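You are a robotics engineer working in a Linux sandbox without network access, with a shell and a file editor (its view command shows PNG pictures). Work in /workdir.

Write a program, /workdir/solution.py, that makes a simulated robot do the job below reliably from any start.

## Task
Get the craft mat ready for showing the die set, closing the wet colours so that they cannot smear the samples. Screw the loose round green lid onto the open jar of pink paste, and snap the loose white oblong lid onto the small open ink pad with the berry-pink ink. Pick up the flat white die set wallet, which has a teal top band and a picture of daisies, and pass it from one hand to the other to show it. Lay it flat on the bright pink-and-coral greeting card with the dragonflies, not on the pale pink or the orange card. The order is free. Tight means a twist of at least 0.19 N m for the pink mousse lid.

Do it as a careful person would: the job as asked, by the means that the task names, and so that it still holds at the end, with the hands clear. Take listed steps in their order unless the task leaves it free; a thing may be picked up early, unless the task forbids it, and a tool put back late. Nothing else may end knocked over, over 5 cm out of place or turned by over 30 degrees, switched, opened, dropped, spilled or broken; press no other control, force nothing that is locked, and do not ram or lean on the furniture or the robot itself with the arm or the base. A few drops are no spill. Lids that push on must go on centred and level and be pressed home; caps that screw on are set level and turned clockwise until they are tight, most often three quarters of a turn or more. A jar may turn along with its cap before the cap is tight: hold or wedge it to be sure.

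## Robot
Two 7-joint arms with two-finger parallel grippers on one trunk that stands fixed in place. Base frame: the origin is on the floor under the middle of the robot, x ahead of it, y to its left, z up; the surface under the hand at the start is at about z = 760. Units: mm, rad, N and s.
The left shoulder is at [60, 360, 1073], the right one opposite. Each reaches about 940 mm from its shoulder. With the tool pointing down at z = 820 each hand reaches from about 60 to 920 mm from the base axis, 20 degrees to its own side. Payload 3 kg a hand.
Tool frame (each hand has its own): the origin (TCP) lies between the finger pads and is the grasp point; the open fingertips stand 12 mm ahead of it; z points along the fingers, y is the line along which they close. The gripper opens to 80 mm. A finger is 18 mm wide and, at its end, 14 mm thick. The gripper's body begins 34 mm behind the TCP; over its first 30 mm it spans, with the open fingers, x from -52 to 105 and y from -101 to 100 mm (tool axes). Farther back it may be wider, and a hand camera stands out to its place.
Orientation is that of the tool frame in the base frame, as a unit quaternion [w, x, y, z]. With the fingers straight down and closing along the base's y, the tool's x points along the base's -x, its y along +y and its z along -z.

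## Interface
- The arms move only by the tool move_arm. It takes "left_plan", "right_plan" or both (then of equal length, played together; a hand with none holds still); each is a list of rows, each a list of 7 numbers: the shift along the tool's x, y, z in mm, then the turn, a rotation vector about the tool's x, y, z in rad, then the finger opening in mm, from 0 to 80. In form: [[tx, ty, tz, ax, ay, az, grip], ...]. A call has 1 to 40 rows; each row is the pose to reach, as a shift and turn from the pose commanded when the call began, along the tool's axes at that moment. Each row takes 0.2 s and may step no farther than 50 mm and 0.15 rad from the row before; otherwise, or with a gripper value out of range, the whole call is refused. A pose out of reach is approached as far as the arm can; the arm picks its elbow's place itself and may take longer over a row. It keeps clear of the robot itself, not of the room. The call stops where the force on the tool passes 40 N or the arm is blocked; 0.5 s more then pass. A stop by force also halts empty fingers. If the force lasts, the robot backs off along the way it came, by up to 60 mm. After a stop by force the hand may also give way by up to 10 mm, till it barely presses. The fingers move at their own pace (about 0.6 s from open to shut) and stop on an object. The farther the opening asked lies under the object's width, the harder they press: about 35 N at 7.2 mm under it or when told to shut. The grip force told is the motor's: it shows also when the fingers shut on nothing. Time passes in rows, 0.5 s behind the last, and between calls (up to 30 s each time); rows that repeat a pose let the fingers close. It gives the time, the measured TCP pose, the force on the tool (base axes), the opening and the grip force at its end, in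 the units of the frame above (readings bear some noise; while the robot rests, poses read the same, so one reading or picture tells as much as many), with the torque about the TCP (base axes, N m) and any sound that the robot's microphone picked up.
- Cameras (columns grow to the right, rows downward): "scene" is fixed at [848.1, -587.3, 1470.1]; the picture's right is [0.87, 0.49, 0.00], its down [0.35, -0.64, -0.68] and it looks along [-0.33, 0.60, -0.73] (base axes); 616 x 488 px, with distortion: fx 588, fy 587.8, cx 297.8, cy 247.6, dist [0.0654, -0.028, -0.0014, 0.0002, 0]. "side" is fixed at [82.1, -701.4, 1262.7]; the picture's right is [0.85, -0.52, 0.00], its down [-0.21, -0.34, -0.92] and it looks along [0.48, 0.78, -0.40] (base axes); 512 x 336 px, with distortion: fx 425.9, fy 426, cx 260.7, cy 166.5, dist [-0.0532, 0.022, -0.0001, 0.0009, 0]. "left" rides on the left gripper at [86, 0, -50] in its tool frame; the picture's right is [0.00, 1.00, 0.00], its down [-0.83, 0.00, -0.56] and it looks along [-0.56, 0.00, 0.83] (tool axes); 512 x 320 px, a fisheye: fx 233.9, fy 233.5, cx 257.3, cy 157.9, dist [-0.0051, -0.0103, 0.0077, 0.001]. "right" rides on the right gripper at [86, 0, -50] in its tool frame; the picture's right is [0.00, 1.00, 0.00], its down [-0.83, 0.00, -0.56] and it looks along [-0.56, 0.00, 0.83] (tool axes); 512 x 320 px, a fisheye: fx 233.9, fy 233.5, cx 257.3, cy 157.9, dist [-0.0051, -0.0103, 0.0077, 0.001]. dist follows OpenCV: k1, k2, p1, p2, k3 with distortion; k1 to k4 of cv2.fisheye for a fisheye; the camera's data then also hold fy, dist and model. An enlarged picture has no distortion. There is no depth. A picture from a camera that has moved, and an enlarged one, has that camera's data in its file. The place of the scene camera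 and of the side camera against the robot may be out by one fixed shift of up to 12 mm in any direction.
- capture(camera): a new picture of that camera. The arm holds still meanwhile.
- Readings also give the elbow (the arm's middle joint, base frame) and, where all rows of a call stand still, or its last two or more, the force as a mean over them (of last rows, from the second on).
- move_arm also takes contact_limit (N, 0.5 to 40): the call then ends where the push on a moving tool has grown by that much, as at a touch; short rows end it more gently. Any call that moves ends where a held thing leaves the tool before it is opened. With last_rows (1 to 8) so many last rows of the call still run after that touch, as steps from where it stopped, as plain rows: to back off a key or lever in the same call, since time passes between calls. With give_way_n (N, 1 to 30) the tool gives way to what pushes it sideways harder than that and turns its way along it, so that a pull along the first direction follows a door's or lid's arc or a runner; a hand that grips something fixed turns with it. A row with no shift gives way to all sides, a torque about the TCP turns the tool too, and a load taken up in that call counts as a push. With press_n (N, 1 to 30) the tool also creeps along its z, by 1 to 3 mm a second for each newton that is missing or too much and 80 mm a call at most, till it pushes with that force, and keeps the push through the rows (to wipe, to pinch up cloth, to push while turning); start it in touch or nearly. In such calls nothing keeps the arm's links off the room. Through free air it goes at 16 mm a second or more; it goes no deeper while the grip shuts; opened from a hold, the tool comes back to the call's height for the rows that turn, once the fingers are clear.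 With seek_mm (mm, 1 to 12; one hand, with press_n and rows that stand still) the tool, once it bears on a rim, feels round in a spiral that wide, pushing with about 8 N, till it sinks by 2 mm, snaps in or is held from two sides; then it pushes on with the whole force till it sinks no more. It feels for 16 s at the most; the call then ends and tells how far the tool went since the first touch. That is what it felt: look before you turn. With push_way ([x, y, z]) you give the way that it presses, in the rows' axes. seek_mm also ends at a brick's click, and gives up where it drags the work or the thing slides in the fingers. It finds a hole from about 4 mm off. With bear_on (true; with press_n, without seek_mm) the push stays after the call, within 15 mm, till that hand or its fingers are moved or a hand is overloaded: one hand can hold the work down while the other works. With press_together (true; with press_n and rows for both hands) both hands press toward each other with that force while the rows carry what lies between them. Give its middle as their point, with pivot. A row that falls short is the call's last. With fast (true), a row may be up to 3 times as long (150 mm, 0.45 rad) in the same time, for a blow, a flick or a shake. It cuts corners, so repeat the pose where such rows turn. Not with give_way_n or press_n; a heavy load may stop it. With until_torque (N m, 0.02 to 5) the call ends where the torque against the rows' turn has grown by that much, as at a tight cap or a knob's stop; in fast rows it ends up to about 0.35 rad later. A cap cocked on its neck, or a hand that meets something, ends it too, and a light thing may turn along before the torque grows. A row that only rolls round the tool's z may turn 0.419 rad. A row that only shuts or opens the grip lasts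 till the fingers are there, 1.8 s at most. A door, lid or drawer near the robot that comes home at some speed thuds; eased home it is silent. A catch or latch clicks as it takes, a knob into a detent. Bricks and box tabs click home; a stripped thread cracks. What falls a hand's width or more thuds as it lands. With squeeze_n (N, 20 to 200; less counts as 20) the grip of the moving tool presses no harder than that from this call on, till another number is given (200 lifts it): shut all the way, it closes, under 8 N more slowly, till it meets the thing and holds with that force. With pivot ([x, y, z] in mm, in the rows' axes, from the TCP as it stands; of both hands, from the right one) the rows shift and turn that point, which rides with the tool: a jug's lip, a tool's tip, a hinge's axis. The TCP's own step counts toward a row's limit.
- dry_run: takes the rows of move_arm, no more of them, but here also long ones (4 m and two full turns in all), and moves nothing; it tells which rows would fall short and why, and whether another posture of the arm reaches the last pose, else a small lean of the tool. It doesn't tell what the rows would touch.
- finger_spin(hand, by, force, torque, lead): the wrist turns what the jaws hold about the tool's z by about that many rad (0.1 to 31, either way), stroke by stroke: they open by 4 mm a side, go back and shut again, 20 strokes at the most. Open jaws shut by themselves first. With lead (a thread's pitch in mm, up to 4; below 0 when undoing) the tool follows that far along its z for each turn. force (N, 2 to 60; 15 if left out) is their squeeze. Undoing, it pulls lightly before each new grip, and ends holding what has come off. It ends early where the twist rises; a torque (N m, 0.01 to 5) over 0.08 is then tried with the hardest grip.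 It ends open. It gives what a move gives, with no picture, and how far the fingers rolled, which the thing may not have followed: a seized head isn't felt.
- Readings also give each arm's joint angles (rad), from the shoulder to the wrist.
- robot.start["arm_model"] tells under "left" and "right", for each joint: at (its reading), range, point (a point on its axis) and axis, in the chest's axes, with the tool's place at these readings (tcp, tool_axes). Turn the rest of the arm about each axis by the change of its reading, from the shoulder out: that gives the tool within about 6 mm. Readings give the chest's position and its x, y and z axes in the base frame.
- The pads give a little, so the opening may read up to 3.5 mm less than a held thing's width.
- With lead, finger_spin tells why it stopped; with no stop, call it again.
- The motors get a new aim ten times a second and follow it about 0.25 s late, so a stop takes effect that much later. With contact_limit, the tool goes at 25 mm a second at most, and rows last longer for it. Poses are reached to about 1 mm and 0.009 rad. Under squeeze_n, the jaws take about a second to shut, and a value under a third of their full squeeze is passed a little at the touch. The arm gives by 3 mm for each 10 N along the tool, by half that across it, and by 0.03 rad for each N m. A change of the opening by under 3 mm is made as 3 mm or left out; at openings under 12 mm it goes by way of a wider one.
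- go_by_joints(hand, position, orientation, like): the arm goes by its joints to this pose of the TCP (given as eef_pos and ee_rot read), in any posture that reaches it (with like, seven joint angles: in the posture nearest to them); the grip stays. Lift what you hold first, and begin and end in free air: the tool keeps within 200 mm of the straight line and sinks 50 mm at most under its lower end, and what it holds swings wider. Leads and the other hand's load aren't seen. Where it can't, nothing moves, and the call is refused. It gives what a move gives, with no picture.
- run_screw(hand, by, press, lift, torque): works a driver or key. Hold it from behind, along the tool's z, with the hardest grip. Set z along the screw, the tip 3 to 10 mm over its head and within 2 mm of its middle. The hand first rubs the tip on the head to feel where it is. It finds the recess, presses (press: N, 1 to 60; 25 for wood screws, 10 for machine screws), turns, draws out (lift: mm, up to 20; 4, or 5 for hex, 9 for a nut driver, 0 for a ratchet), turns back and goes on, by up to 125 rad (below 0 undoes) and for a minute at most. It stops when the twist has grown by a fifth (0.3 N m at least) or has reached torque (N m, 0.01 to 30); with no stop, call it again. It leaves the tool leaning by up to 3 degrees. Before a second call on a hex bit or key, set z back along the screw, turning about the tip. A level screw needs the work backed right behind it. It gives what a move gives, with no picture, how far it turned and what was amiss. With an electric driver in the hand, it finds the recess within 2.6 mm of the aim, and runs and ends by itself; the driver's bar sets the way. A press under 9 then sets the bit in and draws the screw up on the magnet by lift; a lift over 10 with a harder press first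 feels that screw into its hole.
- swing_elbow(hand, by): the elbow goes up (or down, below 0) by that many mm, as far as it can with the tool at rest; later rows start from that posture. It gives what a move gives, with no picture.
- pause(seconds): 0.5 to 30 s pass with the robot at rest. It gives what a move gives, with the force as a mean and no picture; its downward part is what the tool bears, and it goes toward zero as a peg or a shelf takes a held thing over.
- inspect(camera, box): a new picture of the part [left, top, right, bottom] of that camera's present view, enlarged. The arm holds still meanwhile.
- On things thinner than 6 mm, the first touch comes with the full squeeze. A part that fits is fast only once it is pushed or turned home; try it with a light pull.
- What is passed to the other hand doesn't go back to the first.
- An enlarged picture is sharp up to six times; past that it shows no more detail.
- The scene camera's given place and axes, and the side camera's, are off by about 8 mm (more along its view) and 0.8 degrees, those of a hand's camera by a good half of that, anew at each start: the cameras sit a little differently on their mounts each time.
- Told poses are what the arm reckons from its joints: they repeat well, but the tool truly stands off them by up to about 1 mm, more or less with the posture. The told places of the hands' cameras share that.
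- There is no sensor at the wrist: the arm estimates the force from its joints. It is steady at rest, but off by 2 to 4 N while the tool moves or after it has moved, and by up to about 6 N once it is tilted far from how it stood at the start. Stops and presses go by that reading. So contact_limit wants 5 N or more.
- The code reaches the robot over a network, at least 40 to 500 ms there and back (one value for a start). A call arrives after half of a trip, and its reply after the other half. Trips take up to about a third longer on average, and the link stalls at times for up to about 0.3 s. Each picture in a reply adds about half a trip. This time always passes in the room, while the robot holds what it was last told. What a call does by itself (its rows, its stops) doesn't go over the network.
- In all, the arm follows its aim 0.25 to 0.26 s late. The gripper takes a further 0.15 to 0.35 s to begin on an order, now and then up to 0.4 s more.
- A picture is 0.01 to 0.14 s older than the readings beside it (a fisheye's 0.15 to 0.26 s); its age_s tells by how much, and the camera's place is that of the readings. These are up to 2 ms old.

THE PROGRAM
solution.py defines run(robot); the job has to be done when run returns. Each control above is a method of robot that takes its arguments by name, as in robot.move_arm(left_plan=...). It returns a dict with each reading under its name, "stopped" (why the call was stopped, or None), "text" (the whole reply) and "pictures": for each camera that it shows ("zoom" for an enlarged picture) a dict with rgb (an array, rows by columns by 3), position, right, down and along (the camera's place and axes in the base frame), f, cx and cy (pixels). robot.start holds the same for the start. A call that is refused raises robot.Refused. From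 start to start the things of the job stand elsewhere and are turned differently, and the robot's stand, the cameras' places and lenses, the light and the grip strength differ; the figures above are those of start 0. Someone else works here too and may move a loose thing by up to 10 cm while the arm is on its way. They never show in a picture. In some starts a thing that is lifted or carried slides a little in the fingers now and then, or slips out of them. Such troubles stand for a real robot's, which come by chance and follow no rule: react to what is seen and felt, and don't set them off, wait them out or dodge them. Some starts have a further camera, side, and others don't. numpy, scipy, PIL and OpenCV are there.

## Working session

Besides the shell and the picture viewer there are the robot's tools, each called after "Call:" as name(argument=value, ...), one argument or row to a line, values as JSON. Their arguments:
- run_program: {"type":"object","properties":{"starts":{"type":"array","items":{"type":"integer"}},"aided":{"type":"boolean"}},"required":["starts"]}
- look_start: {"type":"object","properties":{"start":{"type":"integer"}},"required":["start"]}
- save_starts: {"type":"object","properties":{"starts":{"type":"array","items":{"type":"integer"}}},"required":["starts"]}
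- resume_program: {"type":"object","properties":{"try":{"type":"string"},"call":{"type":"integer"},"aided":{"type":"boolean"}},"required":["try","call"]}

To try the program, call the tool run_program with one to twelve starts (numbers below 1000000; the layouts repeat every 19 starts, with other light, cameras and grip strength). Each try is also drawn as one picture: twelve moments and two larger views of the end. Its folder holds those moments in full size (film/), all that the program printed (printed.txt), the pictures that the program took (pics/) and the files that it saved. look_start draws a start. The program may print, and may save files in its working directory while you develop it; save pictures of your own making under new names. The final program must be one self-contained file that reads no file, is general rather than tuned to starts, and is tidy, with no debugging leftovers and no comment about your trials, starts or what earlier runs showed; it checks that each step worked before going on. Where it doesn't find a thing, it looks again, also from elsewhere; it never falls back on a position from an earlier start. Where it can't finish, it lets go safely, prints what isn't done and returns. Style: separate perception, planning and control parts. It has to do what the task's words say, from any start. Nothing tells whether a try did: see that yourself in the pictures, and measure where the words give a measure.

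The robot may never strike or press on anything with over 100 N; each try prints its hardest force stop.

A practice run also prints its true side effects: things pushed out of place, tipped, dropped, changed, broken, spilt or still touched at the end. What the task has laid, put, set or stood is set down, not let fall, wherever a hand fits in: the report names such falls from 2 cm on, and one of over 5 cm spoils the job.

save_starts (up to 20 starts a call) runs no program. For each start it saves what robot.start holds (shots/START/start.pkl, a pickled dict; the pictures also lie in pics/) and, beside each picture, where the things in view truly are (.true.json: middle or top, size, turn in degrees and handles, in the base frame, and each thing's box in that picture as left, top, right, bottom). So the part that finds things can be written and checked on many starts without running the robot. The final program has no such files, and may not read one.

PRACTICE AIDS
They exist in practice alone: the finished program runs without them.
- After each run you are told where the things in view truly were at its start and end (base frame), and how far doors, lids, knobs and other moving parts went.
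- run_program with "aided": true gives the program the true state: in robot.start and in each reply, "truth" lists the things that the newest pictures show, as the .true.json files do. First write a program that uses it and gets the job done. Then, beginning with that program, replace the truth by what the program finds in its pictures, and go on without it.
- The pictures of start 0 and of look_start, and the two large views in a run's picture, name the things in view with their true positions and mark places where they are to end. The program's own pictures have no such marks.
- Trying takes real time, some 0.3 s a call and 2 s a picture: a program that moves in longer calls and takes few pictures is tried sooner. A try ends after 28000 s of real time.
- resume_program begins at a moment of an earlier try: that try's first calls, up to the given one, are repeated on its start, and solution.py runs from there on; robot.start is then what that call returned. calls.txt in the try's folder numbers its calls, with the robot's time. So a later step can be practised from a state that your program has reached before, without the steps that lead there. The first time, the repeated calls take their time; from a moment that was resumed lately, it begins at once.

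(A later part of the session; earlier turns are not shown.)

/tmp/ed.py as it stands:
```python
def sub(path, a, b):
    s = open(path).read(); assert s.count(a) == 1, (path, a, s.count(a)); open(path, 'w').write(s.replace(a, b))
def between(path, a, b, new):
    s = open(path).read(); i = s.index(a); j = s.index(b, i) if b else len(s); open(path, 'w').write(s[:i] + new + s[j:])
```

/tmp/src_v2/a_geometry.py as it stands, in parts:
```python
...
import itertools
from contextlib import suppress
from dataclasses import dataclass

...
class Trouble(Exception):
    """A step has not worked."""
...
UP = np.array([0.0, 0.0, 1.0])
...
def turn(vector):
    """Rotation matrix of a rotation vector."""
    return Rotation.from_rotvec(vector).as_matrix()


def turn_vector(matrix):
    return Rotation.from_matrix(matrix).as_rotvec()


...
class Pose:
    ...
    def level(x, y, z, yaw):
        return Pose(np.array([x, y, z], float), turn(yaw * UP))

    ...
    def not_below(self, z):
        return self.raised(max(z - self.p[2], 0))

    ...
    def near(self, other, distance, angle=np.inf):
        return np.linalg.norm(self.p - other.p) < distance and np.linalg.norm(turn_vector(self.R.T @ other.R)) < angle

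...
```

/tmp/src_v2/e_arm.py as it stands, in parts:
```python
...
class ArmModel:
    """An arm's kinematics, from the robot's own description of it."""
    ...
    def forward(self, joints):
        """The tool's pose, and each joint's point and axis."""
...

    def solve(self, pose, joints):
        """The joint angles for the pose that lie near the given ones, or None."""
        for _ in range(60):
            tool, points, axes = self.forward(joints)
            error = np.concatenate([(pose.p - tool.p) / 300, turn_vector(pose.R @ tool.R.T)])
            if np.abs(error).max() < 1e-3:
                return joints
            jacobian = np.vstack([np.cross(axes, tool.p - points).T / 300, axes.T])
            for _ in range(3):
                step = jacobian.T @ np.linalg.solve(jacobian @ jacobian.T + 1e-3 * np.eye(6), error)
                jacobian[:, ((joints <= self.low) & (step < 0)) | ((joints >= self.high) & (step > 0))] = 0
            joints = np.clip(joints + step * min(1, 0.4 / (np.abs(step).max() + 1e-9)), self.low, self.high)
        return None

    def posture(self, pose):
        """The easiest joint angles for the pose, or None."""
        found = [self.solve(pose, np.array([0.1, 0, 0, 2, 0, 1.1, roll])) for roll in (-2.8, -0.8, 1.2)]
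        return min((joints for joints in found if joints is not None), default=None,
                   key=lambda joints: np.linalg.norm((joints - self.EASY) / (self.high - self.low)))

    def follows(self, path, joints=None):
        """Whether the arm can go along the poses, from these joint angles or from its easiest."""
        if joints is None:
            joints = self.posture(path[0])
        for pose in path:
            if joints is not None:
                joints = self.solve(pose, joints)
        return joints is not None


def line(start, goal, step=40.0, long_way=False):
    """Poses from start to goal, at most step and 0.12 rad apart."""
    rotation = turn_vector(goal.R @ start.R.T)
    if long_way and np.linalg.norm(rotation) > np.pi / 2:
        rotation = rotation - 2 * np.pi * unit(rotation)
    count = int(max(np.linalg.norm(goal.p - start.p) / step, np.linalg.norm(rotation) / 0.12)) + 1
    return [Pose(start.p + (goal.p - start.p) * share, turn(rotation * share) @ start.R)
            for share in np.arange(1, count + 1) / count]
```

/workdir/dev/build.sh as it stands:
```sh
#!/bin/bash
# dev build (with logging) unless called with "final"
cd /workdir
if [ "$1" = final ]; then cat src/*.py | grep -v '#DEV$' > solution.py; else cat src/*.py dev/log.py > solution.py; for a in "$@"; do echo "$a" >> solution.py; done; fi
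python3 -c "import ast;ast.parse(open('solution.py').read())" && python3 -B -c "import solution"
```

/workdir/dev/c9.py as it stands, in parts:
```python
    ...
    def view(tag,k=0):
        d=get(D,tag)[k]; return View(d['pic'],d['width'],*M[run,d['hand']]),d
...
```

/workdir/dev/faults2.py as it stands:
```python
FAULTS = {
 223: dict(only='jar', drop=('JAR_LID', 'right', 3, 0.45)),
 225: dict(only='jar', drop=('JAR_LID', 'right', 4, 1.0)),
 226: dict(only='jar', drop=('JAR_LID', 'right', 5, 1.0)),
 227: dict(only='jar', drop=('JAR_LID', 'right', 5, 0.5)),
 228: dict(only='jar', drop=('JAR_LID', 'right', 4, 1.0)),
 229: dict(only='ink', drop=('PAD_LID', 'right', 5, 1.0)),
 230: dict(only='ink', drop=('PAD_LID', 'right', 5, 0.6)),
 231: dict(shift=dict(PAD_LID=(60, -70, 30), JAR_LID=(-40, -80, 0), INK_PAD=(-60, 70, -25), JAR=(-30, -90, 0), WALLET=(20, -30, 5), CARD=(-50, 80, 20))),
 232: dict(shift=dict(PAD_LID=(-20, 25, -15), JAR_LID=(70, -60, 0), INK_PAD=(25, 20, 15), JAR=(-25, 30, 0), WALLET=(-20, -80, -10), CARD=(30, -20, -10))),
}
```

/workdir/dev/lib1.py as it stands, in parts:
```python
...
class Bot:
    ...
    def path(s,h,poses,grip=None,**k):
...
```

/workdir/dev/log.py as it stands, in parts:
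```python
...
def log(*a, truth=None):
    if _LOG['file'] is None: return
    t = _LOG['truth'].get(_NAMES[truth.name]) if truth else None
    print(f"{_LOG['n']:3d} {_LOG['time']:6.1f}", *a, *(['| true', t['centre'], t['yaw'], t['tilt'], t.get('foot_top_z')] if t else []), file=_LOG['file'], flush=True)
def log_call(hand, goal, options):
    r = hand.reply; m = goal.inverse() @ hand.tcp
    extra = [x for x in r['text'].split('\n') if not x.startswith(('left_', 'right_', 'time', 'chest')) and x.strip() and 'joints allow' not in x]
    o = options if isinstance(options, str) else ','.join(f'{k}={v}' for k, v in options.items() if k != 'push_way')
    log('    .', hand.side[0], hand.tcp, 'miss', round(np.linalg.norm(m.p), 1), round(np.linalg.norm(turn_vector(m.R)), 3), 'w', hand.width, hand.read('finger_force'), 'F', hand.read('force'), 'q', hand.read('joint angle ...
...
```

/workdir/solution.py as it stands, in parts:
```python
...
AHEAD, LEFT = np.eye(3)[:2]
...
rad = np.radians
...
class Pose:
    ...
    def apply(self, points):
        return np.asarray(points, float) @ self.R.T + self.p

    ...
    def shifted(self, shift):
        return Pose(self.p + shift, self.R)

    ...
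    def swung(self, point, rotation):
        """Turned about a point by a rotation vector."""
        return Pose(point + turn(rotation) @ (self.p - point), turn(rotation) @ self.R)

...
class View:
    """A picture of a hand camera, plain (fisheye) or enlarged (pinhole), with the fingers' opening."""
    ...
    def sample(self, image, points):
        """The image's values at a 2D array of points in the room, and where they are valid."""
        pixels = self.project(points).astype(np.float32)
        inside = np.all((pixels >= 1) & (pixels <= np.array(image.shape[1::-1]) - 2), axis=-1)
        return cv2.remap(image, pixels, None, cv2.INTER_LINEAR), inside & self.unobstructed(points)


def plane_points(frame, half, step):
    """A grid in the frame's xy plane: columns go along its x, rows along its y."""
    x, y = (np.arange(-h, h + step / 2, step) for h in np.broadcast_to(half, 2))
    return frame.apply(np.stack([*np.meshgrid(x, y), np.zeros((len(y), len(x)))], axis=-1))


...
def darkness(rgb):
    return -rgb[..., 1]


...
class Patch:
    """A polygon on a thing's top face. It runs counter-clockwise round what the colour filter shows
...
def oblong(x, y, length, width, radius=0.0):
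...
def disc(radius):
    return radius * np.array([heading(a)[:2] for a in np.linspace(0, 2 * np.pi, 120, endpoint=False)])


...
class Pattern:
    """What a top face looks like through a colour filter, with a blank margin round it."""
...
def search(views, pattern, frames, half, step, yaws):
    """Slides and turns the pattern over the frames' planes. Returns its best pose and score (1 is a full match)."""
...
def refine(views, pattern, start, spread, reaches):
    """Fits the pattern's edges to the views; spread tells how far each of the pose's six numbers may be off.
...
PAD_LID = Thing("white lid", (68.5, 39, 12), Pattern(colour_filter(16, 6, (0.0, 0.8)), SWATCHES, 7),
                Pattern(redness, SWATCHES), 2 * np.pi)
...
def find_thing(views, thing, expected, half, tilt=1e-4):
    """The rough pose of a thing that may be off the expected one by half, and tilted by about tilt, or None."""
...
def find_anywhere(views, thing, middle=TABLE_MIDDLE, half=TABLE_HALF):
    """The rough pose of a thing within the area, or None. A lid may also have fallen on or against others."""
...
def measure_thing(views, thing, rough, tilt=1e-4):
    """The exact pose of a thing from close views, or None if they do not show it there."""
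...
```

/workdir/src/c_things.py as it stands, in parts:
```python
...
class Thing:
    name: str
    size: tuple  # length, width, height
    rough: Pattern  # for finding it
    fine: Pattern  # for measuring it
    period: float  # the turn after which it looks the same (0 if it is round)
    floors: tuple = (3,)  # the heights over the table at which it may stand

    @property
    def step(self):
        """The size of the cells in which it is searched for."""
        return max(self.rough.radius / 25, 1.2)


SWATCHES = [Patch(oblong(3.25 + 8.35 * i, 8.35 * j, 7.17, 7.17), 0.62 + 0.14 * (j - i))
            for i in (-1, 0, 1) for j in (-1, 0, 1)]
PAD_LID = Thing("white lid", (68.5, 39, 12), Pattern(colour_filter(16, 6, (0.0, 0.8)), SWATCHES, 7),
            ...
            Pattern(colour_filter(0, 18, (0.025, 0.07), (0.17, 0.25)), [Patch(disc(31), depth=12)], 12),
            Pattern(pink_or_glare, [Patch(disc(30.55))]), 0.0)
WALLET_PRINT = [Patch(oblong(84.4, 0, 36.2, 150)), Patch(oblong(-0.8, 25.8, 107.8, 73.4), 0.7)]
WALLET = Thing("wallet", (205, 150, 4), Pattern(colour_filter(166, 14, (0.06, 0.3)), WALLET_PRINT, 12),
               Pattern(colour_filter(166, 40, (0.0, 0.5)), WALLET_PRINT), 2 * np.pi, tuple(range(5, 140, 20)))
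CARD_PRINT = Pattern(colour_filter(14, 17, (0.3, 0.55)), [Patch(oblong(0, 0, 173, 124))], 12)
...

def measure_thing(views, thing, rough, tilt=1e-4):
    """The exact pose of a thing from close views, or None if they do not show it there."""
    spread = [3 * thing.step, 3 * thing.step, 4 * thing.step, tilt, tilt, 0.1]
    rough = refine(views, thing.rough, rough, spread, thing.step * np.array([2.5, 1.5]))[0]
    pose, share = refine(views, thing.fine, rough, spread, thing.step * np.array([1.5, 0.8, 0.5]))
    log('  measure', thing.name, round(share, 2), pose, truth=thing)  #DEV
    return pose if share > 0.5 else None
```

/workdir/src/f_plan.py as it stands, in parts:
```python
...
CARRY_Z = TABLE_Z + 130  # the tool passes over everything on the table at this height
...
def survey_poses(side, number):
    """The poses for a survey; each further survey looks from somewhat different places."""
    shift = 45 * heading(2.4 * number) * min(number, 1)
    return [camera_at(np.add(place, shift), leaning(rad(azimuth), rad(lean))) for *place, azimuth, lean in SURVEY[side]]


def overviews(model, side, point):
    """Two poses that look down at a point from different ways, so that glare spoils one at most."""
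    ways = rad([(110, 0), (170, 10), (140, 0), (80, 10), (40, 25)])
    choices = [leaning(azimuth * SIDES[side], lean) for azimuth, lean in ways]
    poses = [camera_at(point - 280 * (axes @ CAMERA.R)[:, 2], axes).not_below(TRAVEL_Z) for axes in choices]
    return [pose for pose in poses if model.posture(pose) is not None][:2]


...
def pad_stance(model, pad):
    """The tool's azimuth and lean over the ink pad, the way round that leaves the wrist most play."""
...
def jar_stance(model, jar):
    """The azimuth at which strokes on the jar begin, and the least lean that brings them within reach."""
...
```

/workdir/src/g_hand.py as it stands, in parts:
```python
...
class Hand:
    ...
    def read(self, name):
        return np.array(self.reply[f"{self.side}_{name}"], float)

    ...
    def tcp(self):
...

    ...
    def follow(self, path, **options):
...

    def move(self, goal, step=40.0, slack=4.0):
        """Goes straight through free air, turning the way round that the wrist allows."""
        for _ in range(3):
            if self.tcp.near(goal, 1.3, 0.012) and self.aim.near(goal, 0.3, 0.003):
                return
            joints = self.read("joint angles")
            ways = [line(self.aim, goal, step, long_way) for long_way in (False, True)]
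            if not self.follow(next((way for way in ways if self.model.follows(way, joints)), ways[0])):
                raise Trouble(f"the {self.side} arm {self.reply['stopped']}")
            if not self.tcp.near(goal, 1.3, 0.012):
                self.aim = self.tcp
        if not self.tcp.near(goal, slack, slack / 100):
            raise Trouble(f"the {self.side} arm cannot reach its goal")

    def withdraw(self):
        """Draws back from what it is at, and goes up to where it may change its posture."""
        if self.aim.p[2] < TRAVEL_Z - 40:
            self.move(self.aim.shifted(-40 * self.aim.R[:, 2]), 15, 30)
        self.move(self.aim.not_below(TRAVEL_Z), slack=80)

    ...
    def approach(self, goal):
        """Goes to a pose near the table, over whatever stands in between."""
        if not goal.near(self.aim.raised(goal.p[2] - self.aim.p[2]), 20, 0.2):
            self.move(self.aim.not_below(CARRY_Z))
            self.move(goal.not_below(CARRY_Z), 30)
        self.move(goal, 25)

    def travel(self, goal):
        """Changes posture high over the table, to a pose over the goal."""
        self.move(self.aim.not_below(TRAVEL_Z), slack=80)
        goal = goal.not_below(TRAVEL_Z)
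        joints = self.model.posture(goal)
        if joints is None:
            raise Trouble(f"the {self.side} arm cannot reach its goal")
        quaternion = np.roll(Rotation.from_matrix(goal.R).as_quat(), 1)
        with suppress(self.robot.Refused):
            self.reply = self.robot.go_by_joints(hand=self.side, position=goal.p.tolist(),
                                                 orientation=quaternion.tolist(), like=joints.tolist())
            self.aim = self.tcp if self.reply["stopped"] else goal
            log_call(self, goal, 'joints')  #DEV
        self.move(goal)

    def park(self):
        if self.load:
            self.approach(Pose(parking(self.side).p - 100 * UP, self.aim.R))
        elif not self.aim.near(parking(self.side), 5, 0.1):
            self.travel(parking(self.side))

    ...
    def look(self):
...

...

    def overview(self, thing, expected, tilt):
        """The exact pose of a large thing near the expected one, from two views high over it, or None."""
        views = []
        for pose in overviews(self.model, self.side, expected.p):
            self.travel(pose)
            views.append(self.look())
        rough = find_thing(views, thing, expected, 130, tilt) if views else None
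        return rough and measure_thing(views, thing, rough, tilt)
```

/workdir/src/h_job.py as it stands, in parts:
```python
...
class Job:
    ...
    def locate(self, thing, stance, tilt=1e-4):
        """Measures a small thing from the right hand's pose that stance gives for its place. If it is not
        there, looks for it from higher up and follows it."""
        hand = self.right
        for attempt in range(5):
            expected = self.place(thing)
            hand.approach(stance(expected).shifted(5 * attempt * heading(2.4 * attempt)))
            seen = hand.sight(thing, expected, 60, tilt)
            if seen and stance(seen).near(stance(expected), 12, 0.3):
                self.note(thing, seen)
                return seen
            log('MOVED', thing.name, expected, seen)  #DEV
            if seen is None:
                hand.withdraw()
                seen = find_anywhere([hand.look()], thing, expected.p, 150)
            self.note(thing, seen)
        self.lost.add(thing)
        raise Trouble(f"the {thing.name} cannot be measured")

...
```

```bash
cd /workdir; cp -r src /tmp/src_v3; python3 - <<'E'
exec(open('/tmp/ed.py').read())
between('src/e_arm.py','    def solve(self',None,'''    def solve(self, pose, joints):
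        """The joint angles for the pose that lie near the given ones, or None. The wrist's roll must stay free."""
        for _ in range(60):
            tool, points, axes = self.forward(joints)
            error = np.concatenate([(pose.p - tool.p) / 300, turn_vector(pose.R @ tool.R.T)])
            if np.abs(error).max() < 1e-3:
                return joints if self.low[6] < joints[6] < self.high[6] else None
            jacobian = np.vstack([np.cross(axes, tool.p - points).T / 300, axes.T])
            for _ in range(3):
                step = jacobian.T @ np.linalg.solve(jacobian @ jacobian.T + 1e-3 * np.eye(6), error)
                jacobian[:, ((joints <= self.low) & (step < 0)) | ((joints >= self.high) & (step > 0))] = 0
            joints = np.clip(joints + step * min(1, 0.4 / (np.abs(step).max() + 1e-9)), self.low, self.high)
        return None

    def strain(self, joints):
        return np.inf if joints is None else np.linalg.norm((joints - self.EASY) / (self.high - self.low))

    def posture(self, pose):
        """The easiest joint angles for the pose, or None."""
        found = [self.solve(pose, np.array([0.1, 0, 0, 2, 0, 1.1, roll])) for roll in (-2.8, -0.8, 1.2)]
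        return min(found, key=self.strain)

    def arrival(self, path, joints):
        """The joint angles after going along the poses from the given ones, or None."""
        for pose in path:
            if joints is not None:
                joints = self.solve(pose, joints)
        return joints

    def follows(self, path):
        """Whether the arm can go along the poses, beginning in its easiest posture."""
        return self.arrival(path, self.posture(path[0])) is not None

    def easiest_way(self, start, goal, joints):
        """The straight way to the goal, turning the way round that leaves the arm least strained."""
        ways = [line(start, goal, 30, windings) for windings in (0, -1, 1)]
        return min(ways, key=lambda way: self.strain(self.arrival(way, np.clip(joints, self.low, self.high))))


def line(start, goal, step, windings=0):
    """Poses from start to goal, about step and 0.12 rad apart at most, with whole turns about the upright added."""
    rotation, winding = turn_vector(goal.R @ start.R.T), 2 * np.pi * windings * UP
    count = int(max(np.linalg.norm(goal.p - start.p) / step, np.linalg.norm(rotation + winding) / 0.12)) + 1
    return [Pose(start.p + (goal.p - start.p) * share, turn(winding * share) @ turn(rotation * share) @ start.R)
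            for share in np.arange(1, count + 1) / count]
''')
between('src/g_hand.py','    def move(self','    def withdraw','''    def glide(self, path):
        """Follows a path on which nothing should stop it."""
        if not self.follow(path):
            raise Trouble(f"the {self.side} arm {self.reply['stopped']}")

    def move(self, goal, step=40.0, slack=4.0):
        """Goes straight through free air, and makes up for falling short."""
        for _ in range(3):
            if self.tcp.near(goal, 1.3, 0.012) and self.aim.near(goal, 0.3, 0.003):
                return
            self.glide(line(self.aim, goal, step))
            if not self.tcp.near(goal, 1.3, 0.012):
                self.aim = self.tcp
        if not self.tcp.near(goal, slack, slack / 100):
            raise Trouble(f"the {self.side} arm cannot reach its goal")

    def cross(self, goal):
        """Goes straight over the things on the table, where the hand is free to turn either way round."""
        self.glide(self.model.easiest_way(self.aim, goal, self.read("joint angles")))
        if not self.tcp.near(goal, 1.3, 0.012):
            self.aim = self.tcp

''')
sub('src/g_hand.py','''            self.move(goal.not_below(CARRY_Z), 30)
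''','''            self.cross(goal.not_below(CARRY_Z))
            self.move(goal.not_below(CARRY_Z))
''')
between('src/g_hand.py','        with suppress(self.robot.Refused):','    def park','''        try:
            self.reply = self.robot.go_by_joints(hand=self.side, position=goal.p.tolist(),
                                                 orientation=quaternion.tolist(), like=joints.tolist())
            self.aim = self.tcp if self.reply["stopped"] else goal
            log_call(self, goal, 'joints')  #DEV
        except self.robot.Refused:
            self.cross(goal)
        self.move(goal)

''')
sub('src/a_geometry.py','from contextlib import suppress\n','')
E
cat > /tmp/t.py <<'E'
import sys,pickle,importlib.util,glob,json,numpy as np
def load(dirn,name):
    src=''.join(open(f).read() for f in sorted(glob.glob(dirn+'/*.py')))+open('/workdir/dev/log.py').read()
    open(f'/tmp/{name}.py','w').write(src); sys.path.insert(0,'/tmp'); return __import__(name)
A=load('/tmp/src_v3','sa'); B=load('/workdir/src','sb')
for k in range(19):
    st=pickle.load(open(f'/workdir/shots/{k}/start.pkl','rb'))
    T={}
    for f in glob.glob(f'/workdir/shots/{k}/pics/*.true.json'):
        j=json.load(open(f)); j=j['things'] if isinstance(j,dict) and 'things' in j else j
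        for t in j: T[t['name']]=t
    row=[]
    for M in (A,B):
        m={s:M.ArmModel(st,s) for s in ('left','right')}
        jar=T['pink mousse jar']['centre']; pad=T['pink dye ink pad']
        js=M.jar_stance(m['right'],M.Pose.level(jar[0],jar[1],802,0))
        ps=M.pad_stance(m['right'],M.Pose.level(*pad['centre'][:2],779,np.radians(pad['yaw']+90)))
        sv=[''.join('x' if m[s].posture(p) is not None else '-' for p in M.survey_poses(s,n)) for s in m for n in (0,1,2)]
        w=T['die set wallet']['centre'];c=T['dragonfly greeting card']['centre']
        ov=[tuple(round(np.degrees(p.yaw)) for p in M.overviews(m[s],s,np.array([*pt[:2],z]))) for s in m for pt,z in ((w,850),(w,950),(c,770))]
        row.append((np.degrees(js).round(),np.degrees(ps).round(),sv,ov))
    print(k, 'same' if str(row[0])==str(row[1]) else row, row[0][:2])
E
python3 -B /tmp/t.py
```

```text
0 [(array([22., 25.]), array([-66.,   0.]), ['xxxxx', 'xxxxx', 'xxxxx', 'xxxxxx', 'xxxxxx', 'xxxxxx'], [(110, 170), (110, 170), (110, 170), (-110, -170), (-110, -170), (-110, -170)]), (array([37., 25.]), array([-66.,   0.]), ['xxxxx', 'xxxxx', 'xxxxx', 'xxxxxx', 'xxxxxx', 'xxxxxx'], [(110, 170), (110, 170), (110, 170), (-110, -170), (-110, -170), (-110, -170)])] (array([22., 25.]), array([-66.,   0.]))
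1 same (array([39., 25.]), array([-66.,   0.]))
2 [(array([22., 25.]), array([-66.,   0.]), ['xxxxx', 'xxxxx', 'xxxxx', 'xxxxxx', 'xxxxxx', 'xxxxxx'], [(110, 170), (110, 170), (110, 170), (-110, -170), (-110, -170), (-110, -170)]), (array([37., 25.]), array([-66.,   0.]), ['xxxxx', 'xxxxx', 'xxxxx', 'xxxxxx', 'xxxxxx', 'xxxxxx'], [(110, 170), (110, 170), (110, 170), (-110, -170), (-110, -170), (-110, -170)])] (array([22., 25.]), array([-66.,   0.]))
3 same (array([21., 25.]), array([-66.,   0.]))
4 same (array([43., 25.]), array([-66.,   0.]))
5 same (array([36., 25.]), array([-66.,   0.]))
6 same (array([46., 25.]), array([-66.,   0.]))
7 same (array([39., 25.]), array([-66.,   0.]))
8 same (array([44., 25.]), array([-66.,   0.]))
9 same (array([44., 25.]), array([-66.,   0.]))
10 same (array([45., 25.]), array([-66.,   0.]))
11 same (array([43., 25.]), array([-66.,   0.]))
12 same (array([40., 25.]), array([-66.,   0.]))
13 [(array([23., 25.]), array([-66.,   0.]), ['xxxxx', 'xxxxx', 'xxxxx', 'xxxxxx', 'xxxxxx', 'xxxxxx'], [(110, 170), (110, 170), (110, 170), (-110, -170), (-110, -170), (-110, -170)]), (array([38., 25.]), array([-66.,   0.]), ['xxxxx', 'xxxxx', 'xxxxx', 'xxxxxx', 'xxxxxx', 'xxxxxx'], [(110, 170), (110, 170), (110, 170), (-110, -170), (-110, -170), (-110, -170)])] (array([23., 25.]), array([-66.,   0.]))
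14 same (array([39., 25.]), array([-66.,   0.]))
15 same (array([42., 30.]), array([-66.,   0.]))
16 same (array([44., 25.]), array([-66.,   0.]))
17 same (array([45., 25.]), array([-66.,   0.]))
18 same (array([43., 25.]), array([-66.,   0.]))
```

```bash
cd /workdir; python3 - <<'E'
exec(open('/tmp/ed.py').read())
between('src/g_hand.py','    def glide(self','    def withdraw','''    def glide(self, path):
        """Follows a path through free air. If the arm falls short, the next move starts from where it truly is."""
        if not self.follow(path):
            raise Trouble(f"the {self.side} arm {self.reply['stopped']}")
        if not self.tcp.near(self.aim, 1.3, 0.012):
            self.aim = self.tcp

    def move(self, goal, step=40.0, slack=4.0):
        """Goes straight to the goal."""
        for _ in range(3):
            if self.tcp.near(goal, 1.3, 0.012) and self.aim.near(goal, 0.3, 0.003):
                return
            self.glide(line(self.aim, goal, step))
        if not self.tcp.near(goal, slack, slack / 100):
            raise Trouble(f"the {self.side} arm cannot reach its goal")

    def cross(self, goal):
        """Goes straight over the things on the table, where the hand is free to turn either way round."""
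        self.glide(self.model.easiest_way(self.aim, goal, self.read("joint angles")))
        self.move(goal)

''')
sub('src/g_hand.py','''            self.cross(goal.not_below(CARRY_Z))
            self.move(goal.not_below(CARRY_Z))
''','''            self.cross(goal.not_below(CARRY_Z))
''')
between('src/g_hand.py','    def overview(self',None,'''    def look_down_at(self, point):
        """Two views from high over a point."""
        views = []
        for pose in overviews(self.model, self.side, point):
            self.travel(pose)
            views.append(self.look())
        if not views:
            raise Trouble(f"the {self.side} arm cannot reach a place to look from")
        return views

    def overview(self, thing, expected, tilt):
        """The exact pose of a large thing near the expected one, or None."""
        views = self.look_down_at(expected.p)
        rough = find_thing(views, thing, expected, 130, tilt)
        return rough and measure_thing(views, thing, rough, tilt)
''')
sub('src/h_job.py','''                hand.withdraw()
                seen = find_anywhere([hand.look()], thing, expected.p, 150)
''','''                hand.withdraw()
                seen = find_anywhere(hand.look_down_at(expected.p), thing, expected.p, 150)
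''')
E
bash dev/build.sh
cat > /tmp/t2.py <<'E'
import sys,pickle,glob,re,numpy as np
sys.path.insert(0,'/workdir')
from solution import *
# profile of darkness along x for logged white lid measurements
prof=[]
for d in sorted(glob.glob('/workdir/runs/02[345]_*')):
    try: P={p[0]:p for p in pickle.load(open(d+'/pics.pkl','rb'))}
    except Exception: continue
    L=open(d+'/log.txt').read().split('\n')
    m=[l for l in L if 'mount right' in l][0]
    nums=[float(x) for x in re.findall(r'-?\d+\.?\d*',m.split('right')[1])]
    mount=np.array(nums[:6])*[1,1,1,1e-3,1e-3,1e-3]; cast=np.array(nums[6:9])
    w=80
    for l in L:
        mm=re.search(r'\. r .* w ([\d.]+)',l)
        if mm: w=float(mm.group(1))
        if 'measure white lid' in l:
            n=int(l.split()[0]); mm=re.search(r'<\[(.*?)\] yaw (\S+) tilt',l)
            pose=Pose.level(*[float(x) for x in mm.group(1).split()],rad(float(mm.group(2))))
            v=View(P[n][3]['zoom'],w,mount,cast)
            pose,share=refine([v],PAD_LID.fine,pose,[3,3,4,.1,.1,.1],(1.8,1,.6))
            prof.append((d[-8:],n,v,pose,share))
pickle.dump([(a,b,v.picture,v.opening,v.camera.p,v.camera.R,p.p,p.R,s) for a,b,v,p,s in prof],open('/tmp/lids.pkl','wb'))
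xs=np.arange(14,22,0.25)
print(xs)
for a,n,v,pose,share in prof[:6]:
    pts=pose.apply([[[x,y,0] for x in xs] for y in np.arange(-10,10.1,1)])
    print(a,n,round(share,2),v.sample(v.rgb[...,1].copy(),pts)[0].mean(0).round().astype(int))
print(len(prof))
E
python3 -B /tmp/t2.py
```

```text
[14.   14.25 14.5  14.75 15.   15.25 15.5  15.75 16.   16.25 16.5  16.75 17.   17.25 17.5  17.75 18.   18.25 18.5  18.75 19.   19.25 19.5  19.75 20.   20.25 20.5  20.75 21.   21.25 21.5  21.75]
start121 28 1.0 [ 88  88  89  89  97 122 135 136 136 136 136 136 136 136 137 117  62  92 135 136 135 135 118 101 105 110 110 110 110 109 108 106]
start121 39 1.0 [ 89  90  90  91  99 120 132 133 133 133 133 133 133 134 135 111  69  94 131 134 133 131 116 104 107 110 111 110 110 109 108 106]
start121 50 1.0 [109 109 109 109 118 148 164 165 165 165 165 166 166 165 168 149  80 109 165 166 166 167 148 127 129 135 135 134 134 133 133 132]
start122 29 1.0 [101 101 100 101 106 139 153 153 153 154 154 154 153 153 157 140  57  96 158 153 153 154 133 111 115 121 120 121 120 119 118 117]
start122 40 1.0 [100 100 100 101 109 136 147 148 148 148 148 148 148 148 153 123  63 106 152 149 149 147 127 112 117 122 122 123 122 121 121 119]
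start122 50 1.0 [129 129 130 130 137 177 195 194 195 194 194 194 194 194 199 178  77 123 202 196 196 198 173 146 152 160 159 159 159 158 157 156]
63
```

```bash
cd /workdir; python3 - <<'E'
exec(open('/tmp/ed.py').read())
sub('src/c_things.py','''    floors: tuple = (3,)  # the heights over the table at which it may stand
''','''    floors: tuple = (3,)  # the heights over the table at which it may stand
    shown: float = 0.85  # the share of its fine edges that a close view has to show
''')
sub('src/c_things.py','''Pattern(pink_or_glare, [Patch(disc(30.55))]), 0.0)''','''Pattern(pink_or_glare, [Patch(disc(30.55))]), 0.0, shown=0.5)''')
sub('src/c_things.py','''2 * np.pi, tuple(range(5, 140, 20)))''','''2 * np.pi, tuple(range(5, 140, 20)), 0.5)''')
sub('src/c_things.py','''SWATCHES = [Patch(oblong(3.25 + 8.35 * i, 8.35 * j, 7.17, 7.17), 0.62 + 0.14 * (j - i))
''','''SWATCHES_X, RULE_X = 3.25, 18.05  # the middle of the nine swatches on the white lid, and the dark rule over them
SWATCHES = [Patch(oblong(SWATCHES_X + 8.35 * i, 8.35 * j, 7.17, 7.17), 0.62 + 0.14 * (j - i))
''')
sub('src/c_things.py','''def measure_thing(''','''def turned_by_rule(view, lid):
    """The white lid's pose, turned so that its rule is in place: in glare, the swatches alone look alike four ways."""
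    def contrast(pose):
        strips = plane_points(pose.shifted(RULE_X * pose.R[:, 0]), (0.85, 10), 0.85)
        before, rule, after = view.sample(darkness(view.rgb), strips)[0].mean(axis=0)
        return rule - max(before, after)

    middle = lid.apply(SWATCHES_X * AHEAD)
    return max((lid.swung(middle, quarter * np.pi / 2 * lid.R[:, 2]) for quarter in range(4)), key=contrast)


def measure_thing(''')
sub('src/c_things.py','''    log('  measure', thing.name, round(share, 2), pose, truth=thing)  #DEV
    return pose if share > 0.5 else None
''','''    if thing is PAD_LID:
        pose = turned_by_rule(views[0], pose)
    log('  measure', thing.name, round(share, 2), pose, truth=thing)  #DEV
    return pose if share > thing.shown else None
''')
E
bash dev/build.sh
cat > /tmp/t3.py <<'E'
import sys,pickle,numpy as np
sys.path.insert(0,'/workdir')
from solution import *
for a,n,pic,w,cp,cR,p,R,s in pickle.load(open('/tmp/lids.pkl','rb')):
    v=View(pic,w); v.camera=Pose(cp,cR); lid=Pose(p,R)
    def contrast(pose):
        strips = plane_points(pose.shifted(RULE_X * pose.R[:, 0]), (0.85, 10), 0.85)
        before, rule, after = v.sample(darkness(v.rgb), strips)[0].mean(axis=0)
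        return rule - max(before, after)
    m=lid.apply(SWATCHES_X*AHEAD)
    c=[contrast(lid.swung(m,q*np.pi/2*lid.R[:,2])) for q in range(4)]
    print(a[-3:],n,np.round(c).astype(int),round(np.degrees(turned_by_rule(v,lid).yaw-lid.yaw)),end=' | ')
E
python3 -B /tmp/t3.py
```

```text
121 28 [75 -2 -3  1] 0 | 121 39 [65 -1 -4 -1] 0 | 121 50 [91 -3 -5  0] 0 | 122 29 [101  -3  -5   1] 0 | 122 40 [86 -1 -4  0] 0 | 122 50 [125  -2  -6  -1] 0 | 123 29 [91 -2 -5  0] 0 | 123 40 [82  0 -4 -6] 0 | 123 51 [108  -3  -5  -2] 0 | 124 28 [73 -1 -4  0] 0 | 124 39 [63 -2 -3 -9] 0 | 124 49 [81 -3 -4  0] 0 | 125 29 [125  -2  -6  -2] 0 | 125 40 [105  -1  -5  -3] 0 | 125 51 [152  -2  -7 -10] 0 | 126 28 [120   0  -6  -4] 0 | 126 39 [100   2  -5  -1] 0 | 126 49 [140  -2  -7  -1] 0 | 127 29 [97 -1 -5 -1] 0 | 127 40 [71  5 -4 -6] 0 | 127 51 [115  -4  -6  -1] 0 | 129 28 [111   0  -6   1] 0 | 129 39 [105  -2  -7   1] 0 | 129 50 [134  -2  -8   0] 0 | 201 30 [95 -1 -4 -2] 0 | 201 72 [ 66 -13  -6   1] 0 | 201 84 [79  1 -2 -3] 0 | 201 95 [115   0  -5  -2] 0 | 202 30 [66 -1 -3  0] 0 | 202 74 [59 -2 -3  1] 0 | 202 86 [51  0 -2  0] 0 | 202 97 [82  0 -5 -1] 0 | 203 29 [60 -1 -3  0] 0 | 203 40 [46  1 -3 -2] 0 | 203 77 [66 -1 -4 -1] 0 | 203 80 [68 -2 -4  1] 0 | 203 91 [50  0 -3 -3] 0 | 203 102 [70 -2 -4  0] 0 | 229 29 [87 -3 -4  0] 0 | 229 40 [77  4 -6  0] 0 | 229 77 [108  -2  -5  -1] 0 | 229 86 [109  -3  -6  -1] 0 | 230 28 [60 -1 -3  1] 0 | 230 39 [47  0 -2 -4] 0 | 230 77 [-11  -2  -1  47] -90 | 230 83 [59 -5 -1 -1] 0 | 230 97 [-11  -3   0  46] -90 | 230 111 [50 -5 -1 -1] 0 | 230 125 [-12  -3  -1  43] -90 | 230 139 [50 -6 -1 -1] 0 | 231 36 [47 -1 -2  0] 0 | 231 64 [ 29  -7  -2 -11] 0 | 231 75 [ 28  -4  -1 -13] 0 | 231 86 [ 30  -4  -1 -12] 0 | 231 97 [ 30  -5  -2 -16] 0 | 231 108 [ 33  -6  -2 -16] 0 | 231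 122 [ 29  -5  -1 -14] 0 | 231 135 [ 32  -5  -2 -11] 0 | 231 146 [-1 -1 -2  5] -90 | 232 29 [80 -1 -4  1] 0 | 232 34 [87 -2 -4  0] 0 | 232 50 [65  0 -3 -4] 0 | 232 61 [92 -1 -4  1] 0 | 
```

```bash
cd /workdir; cat src/*.py dev/log.py dev/faults2.py dev/fault.py > solution.py; python3 -B -c "import solution"
```

```text
(no output)
```

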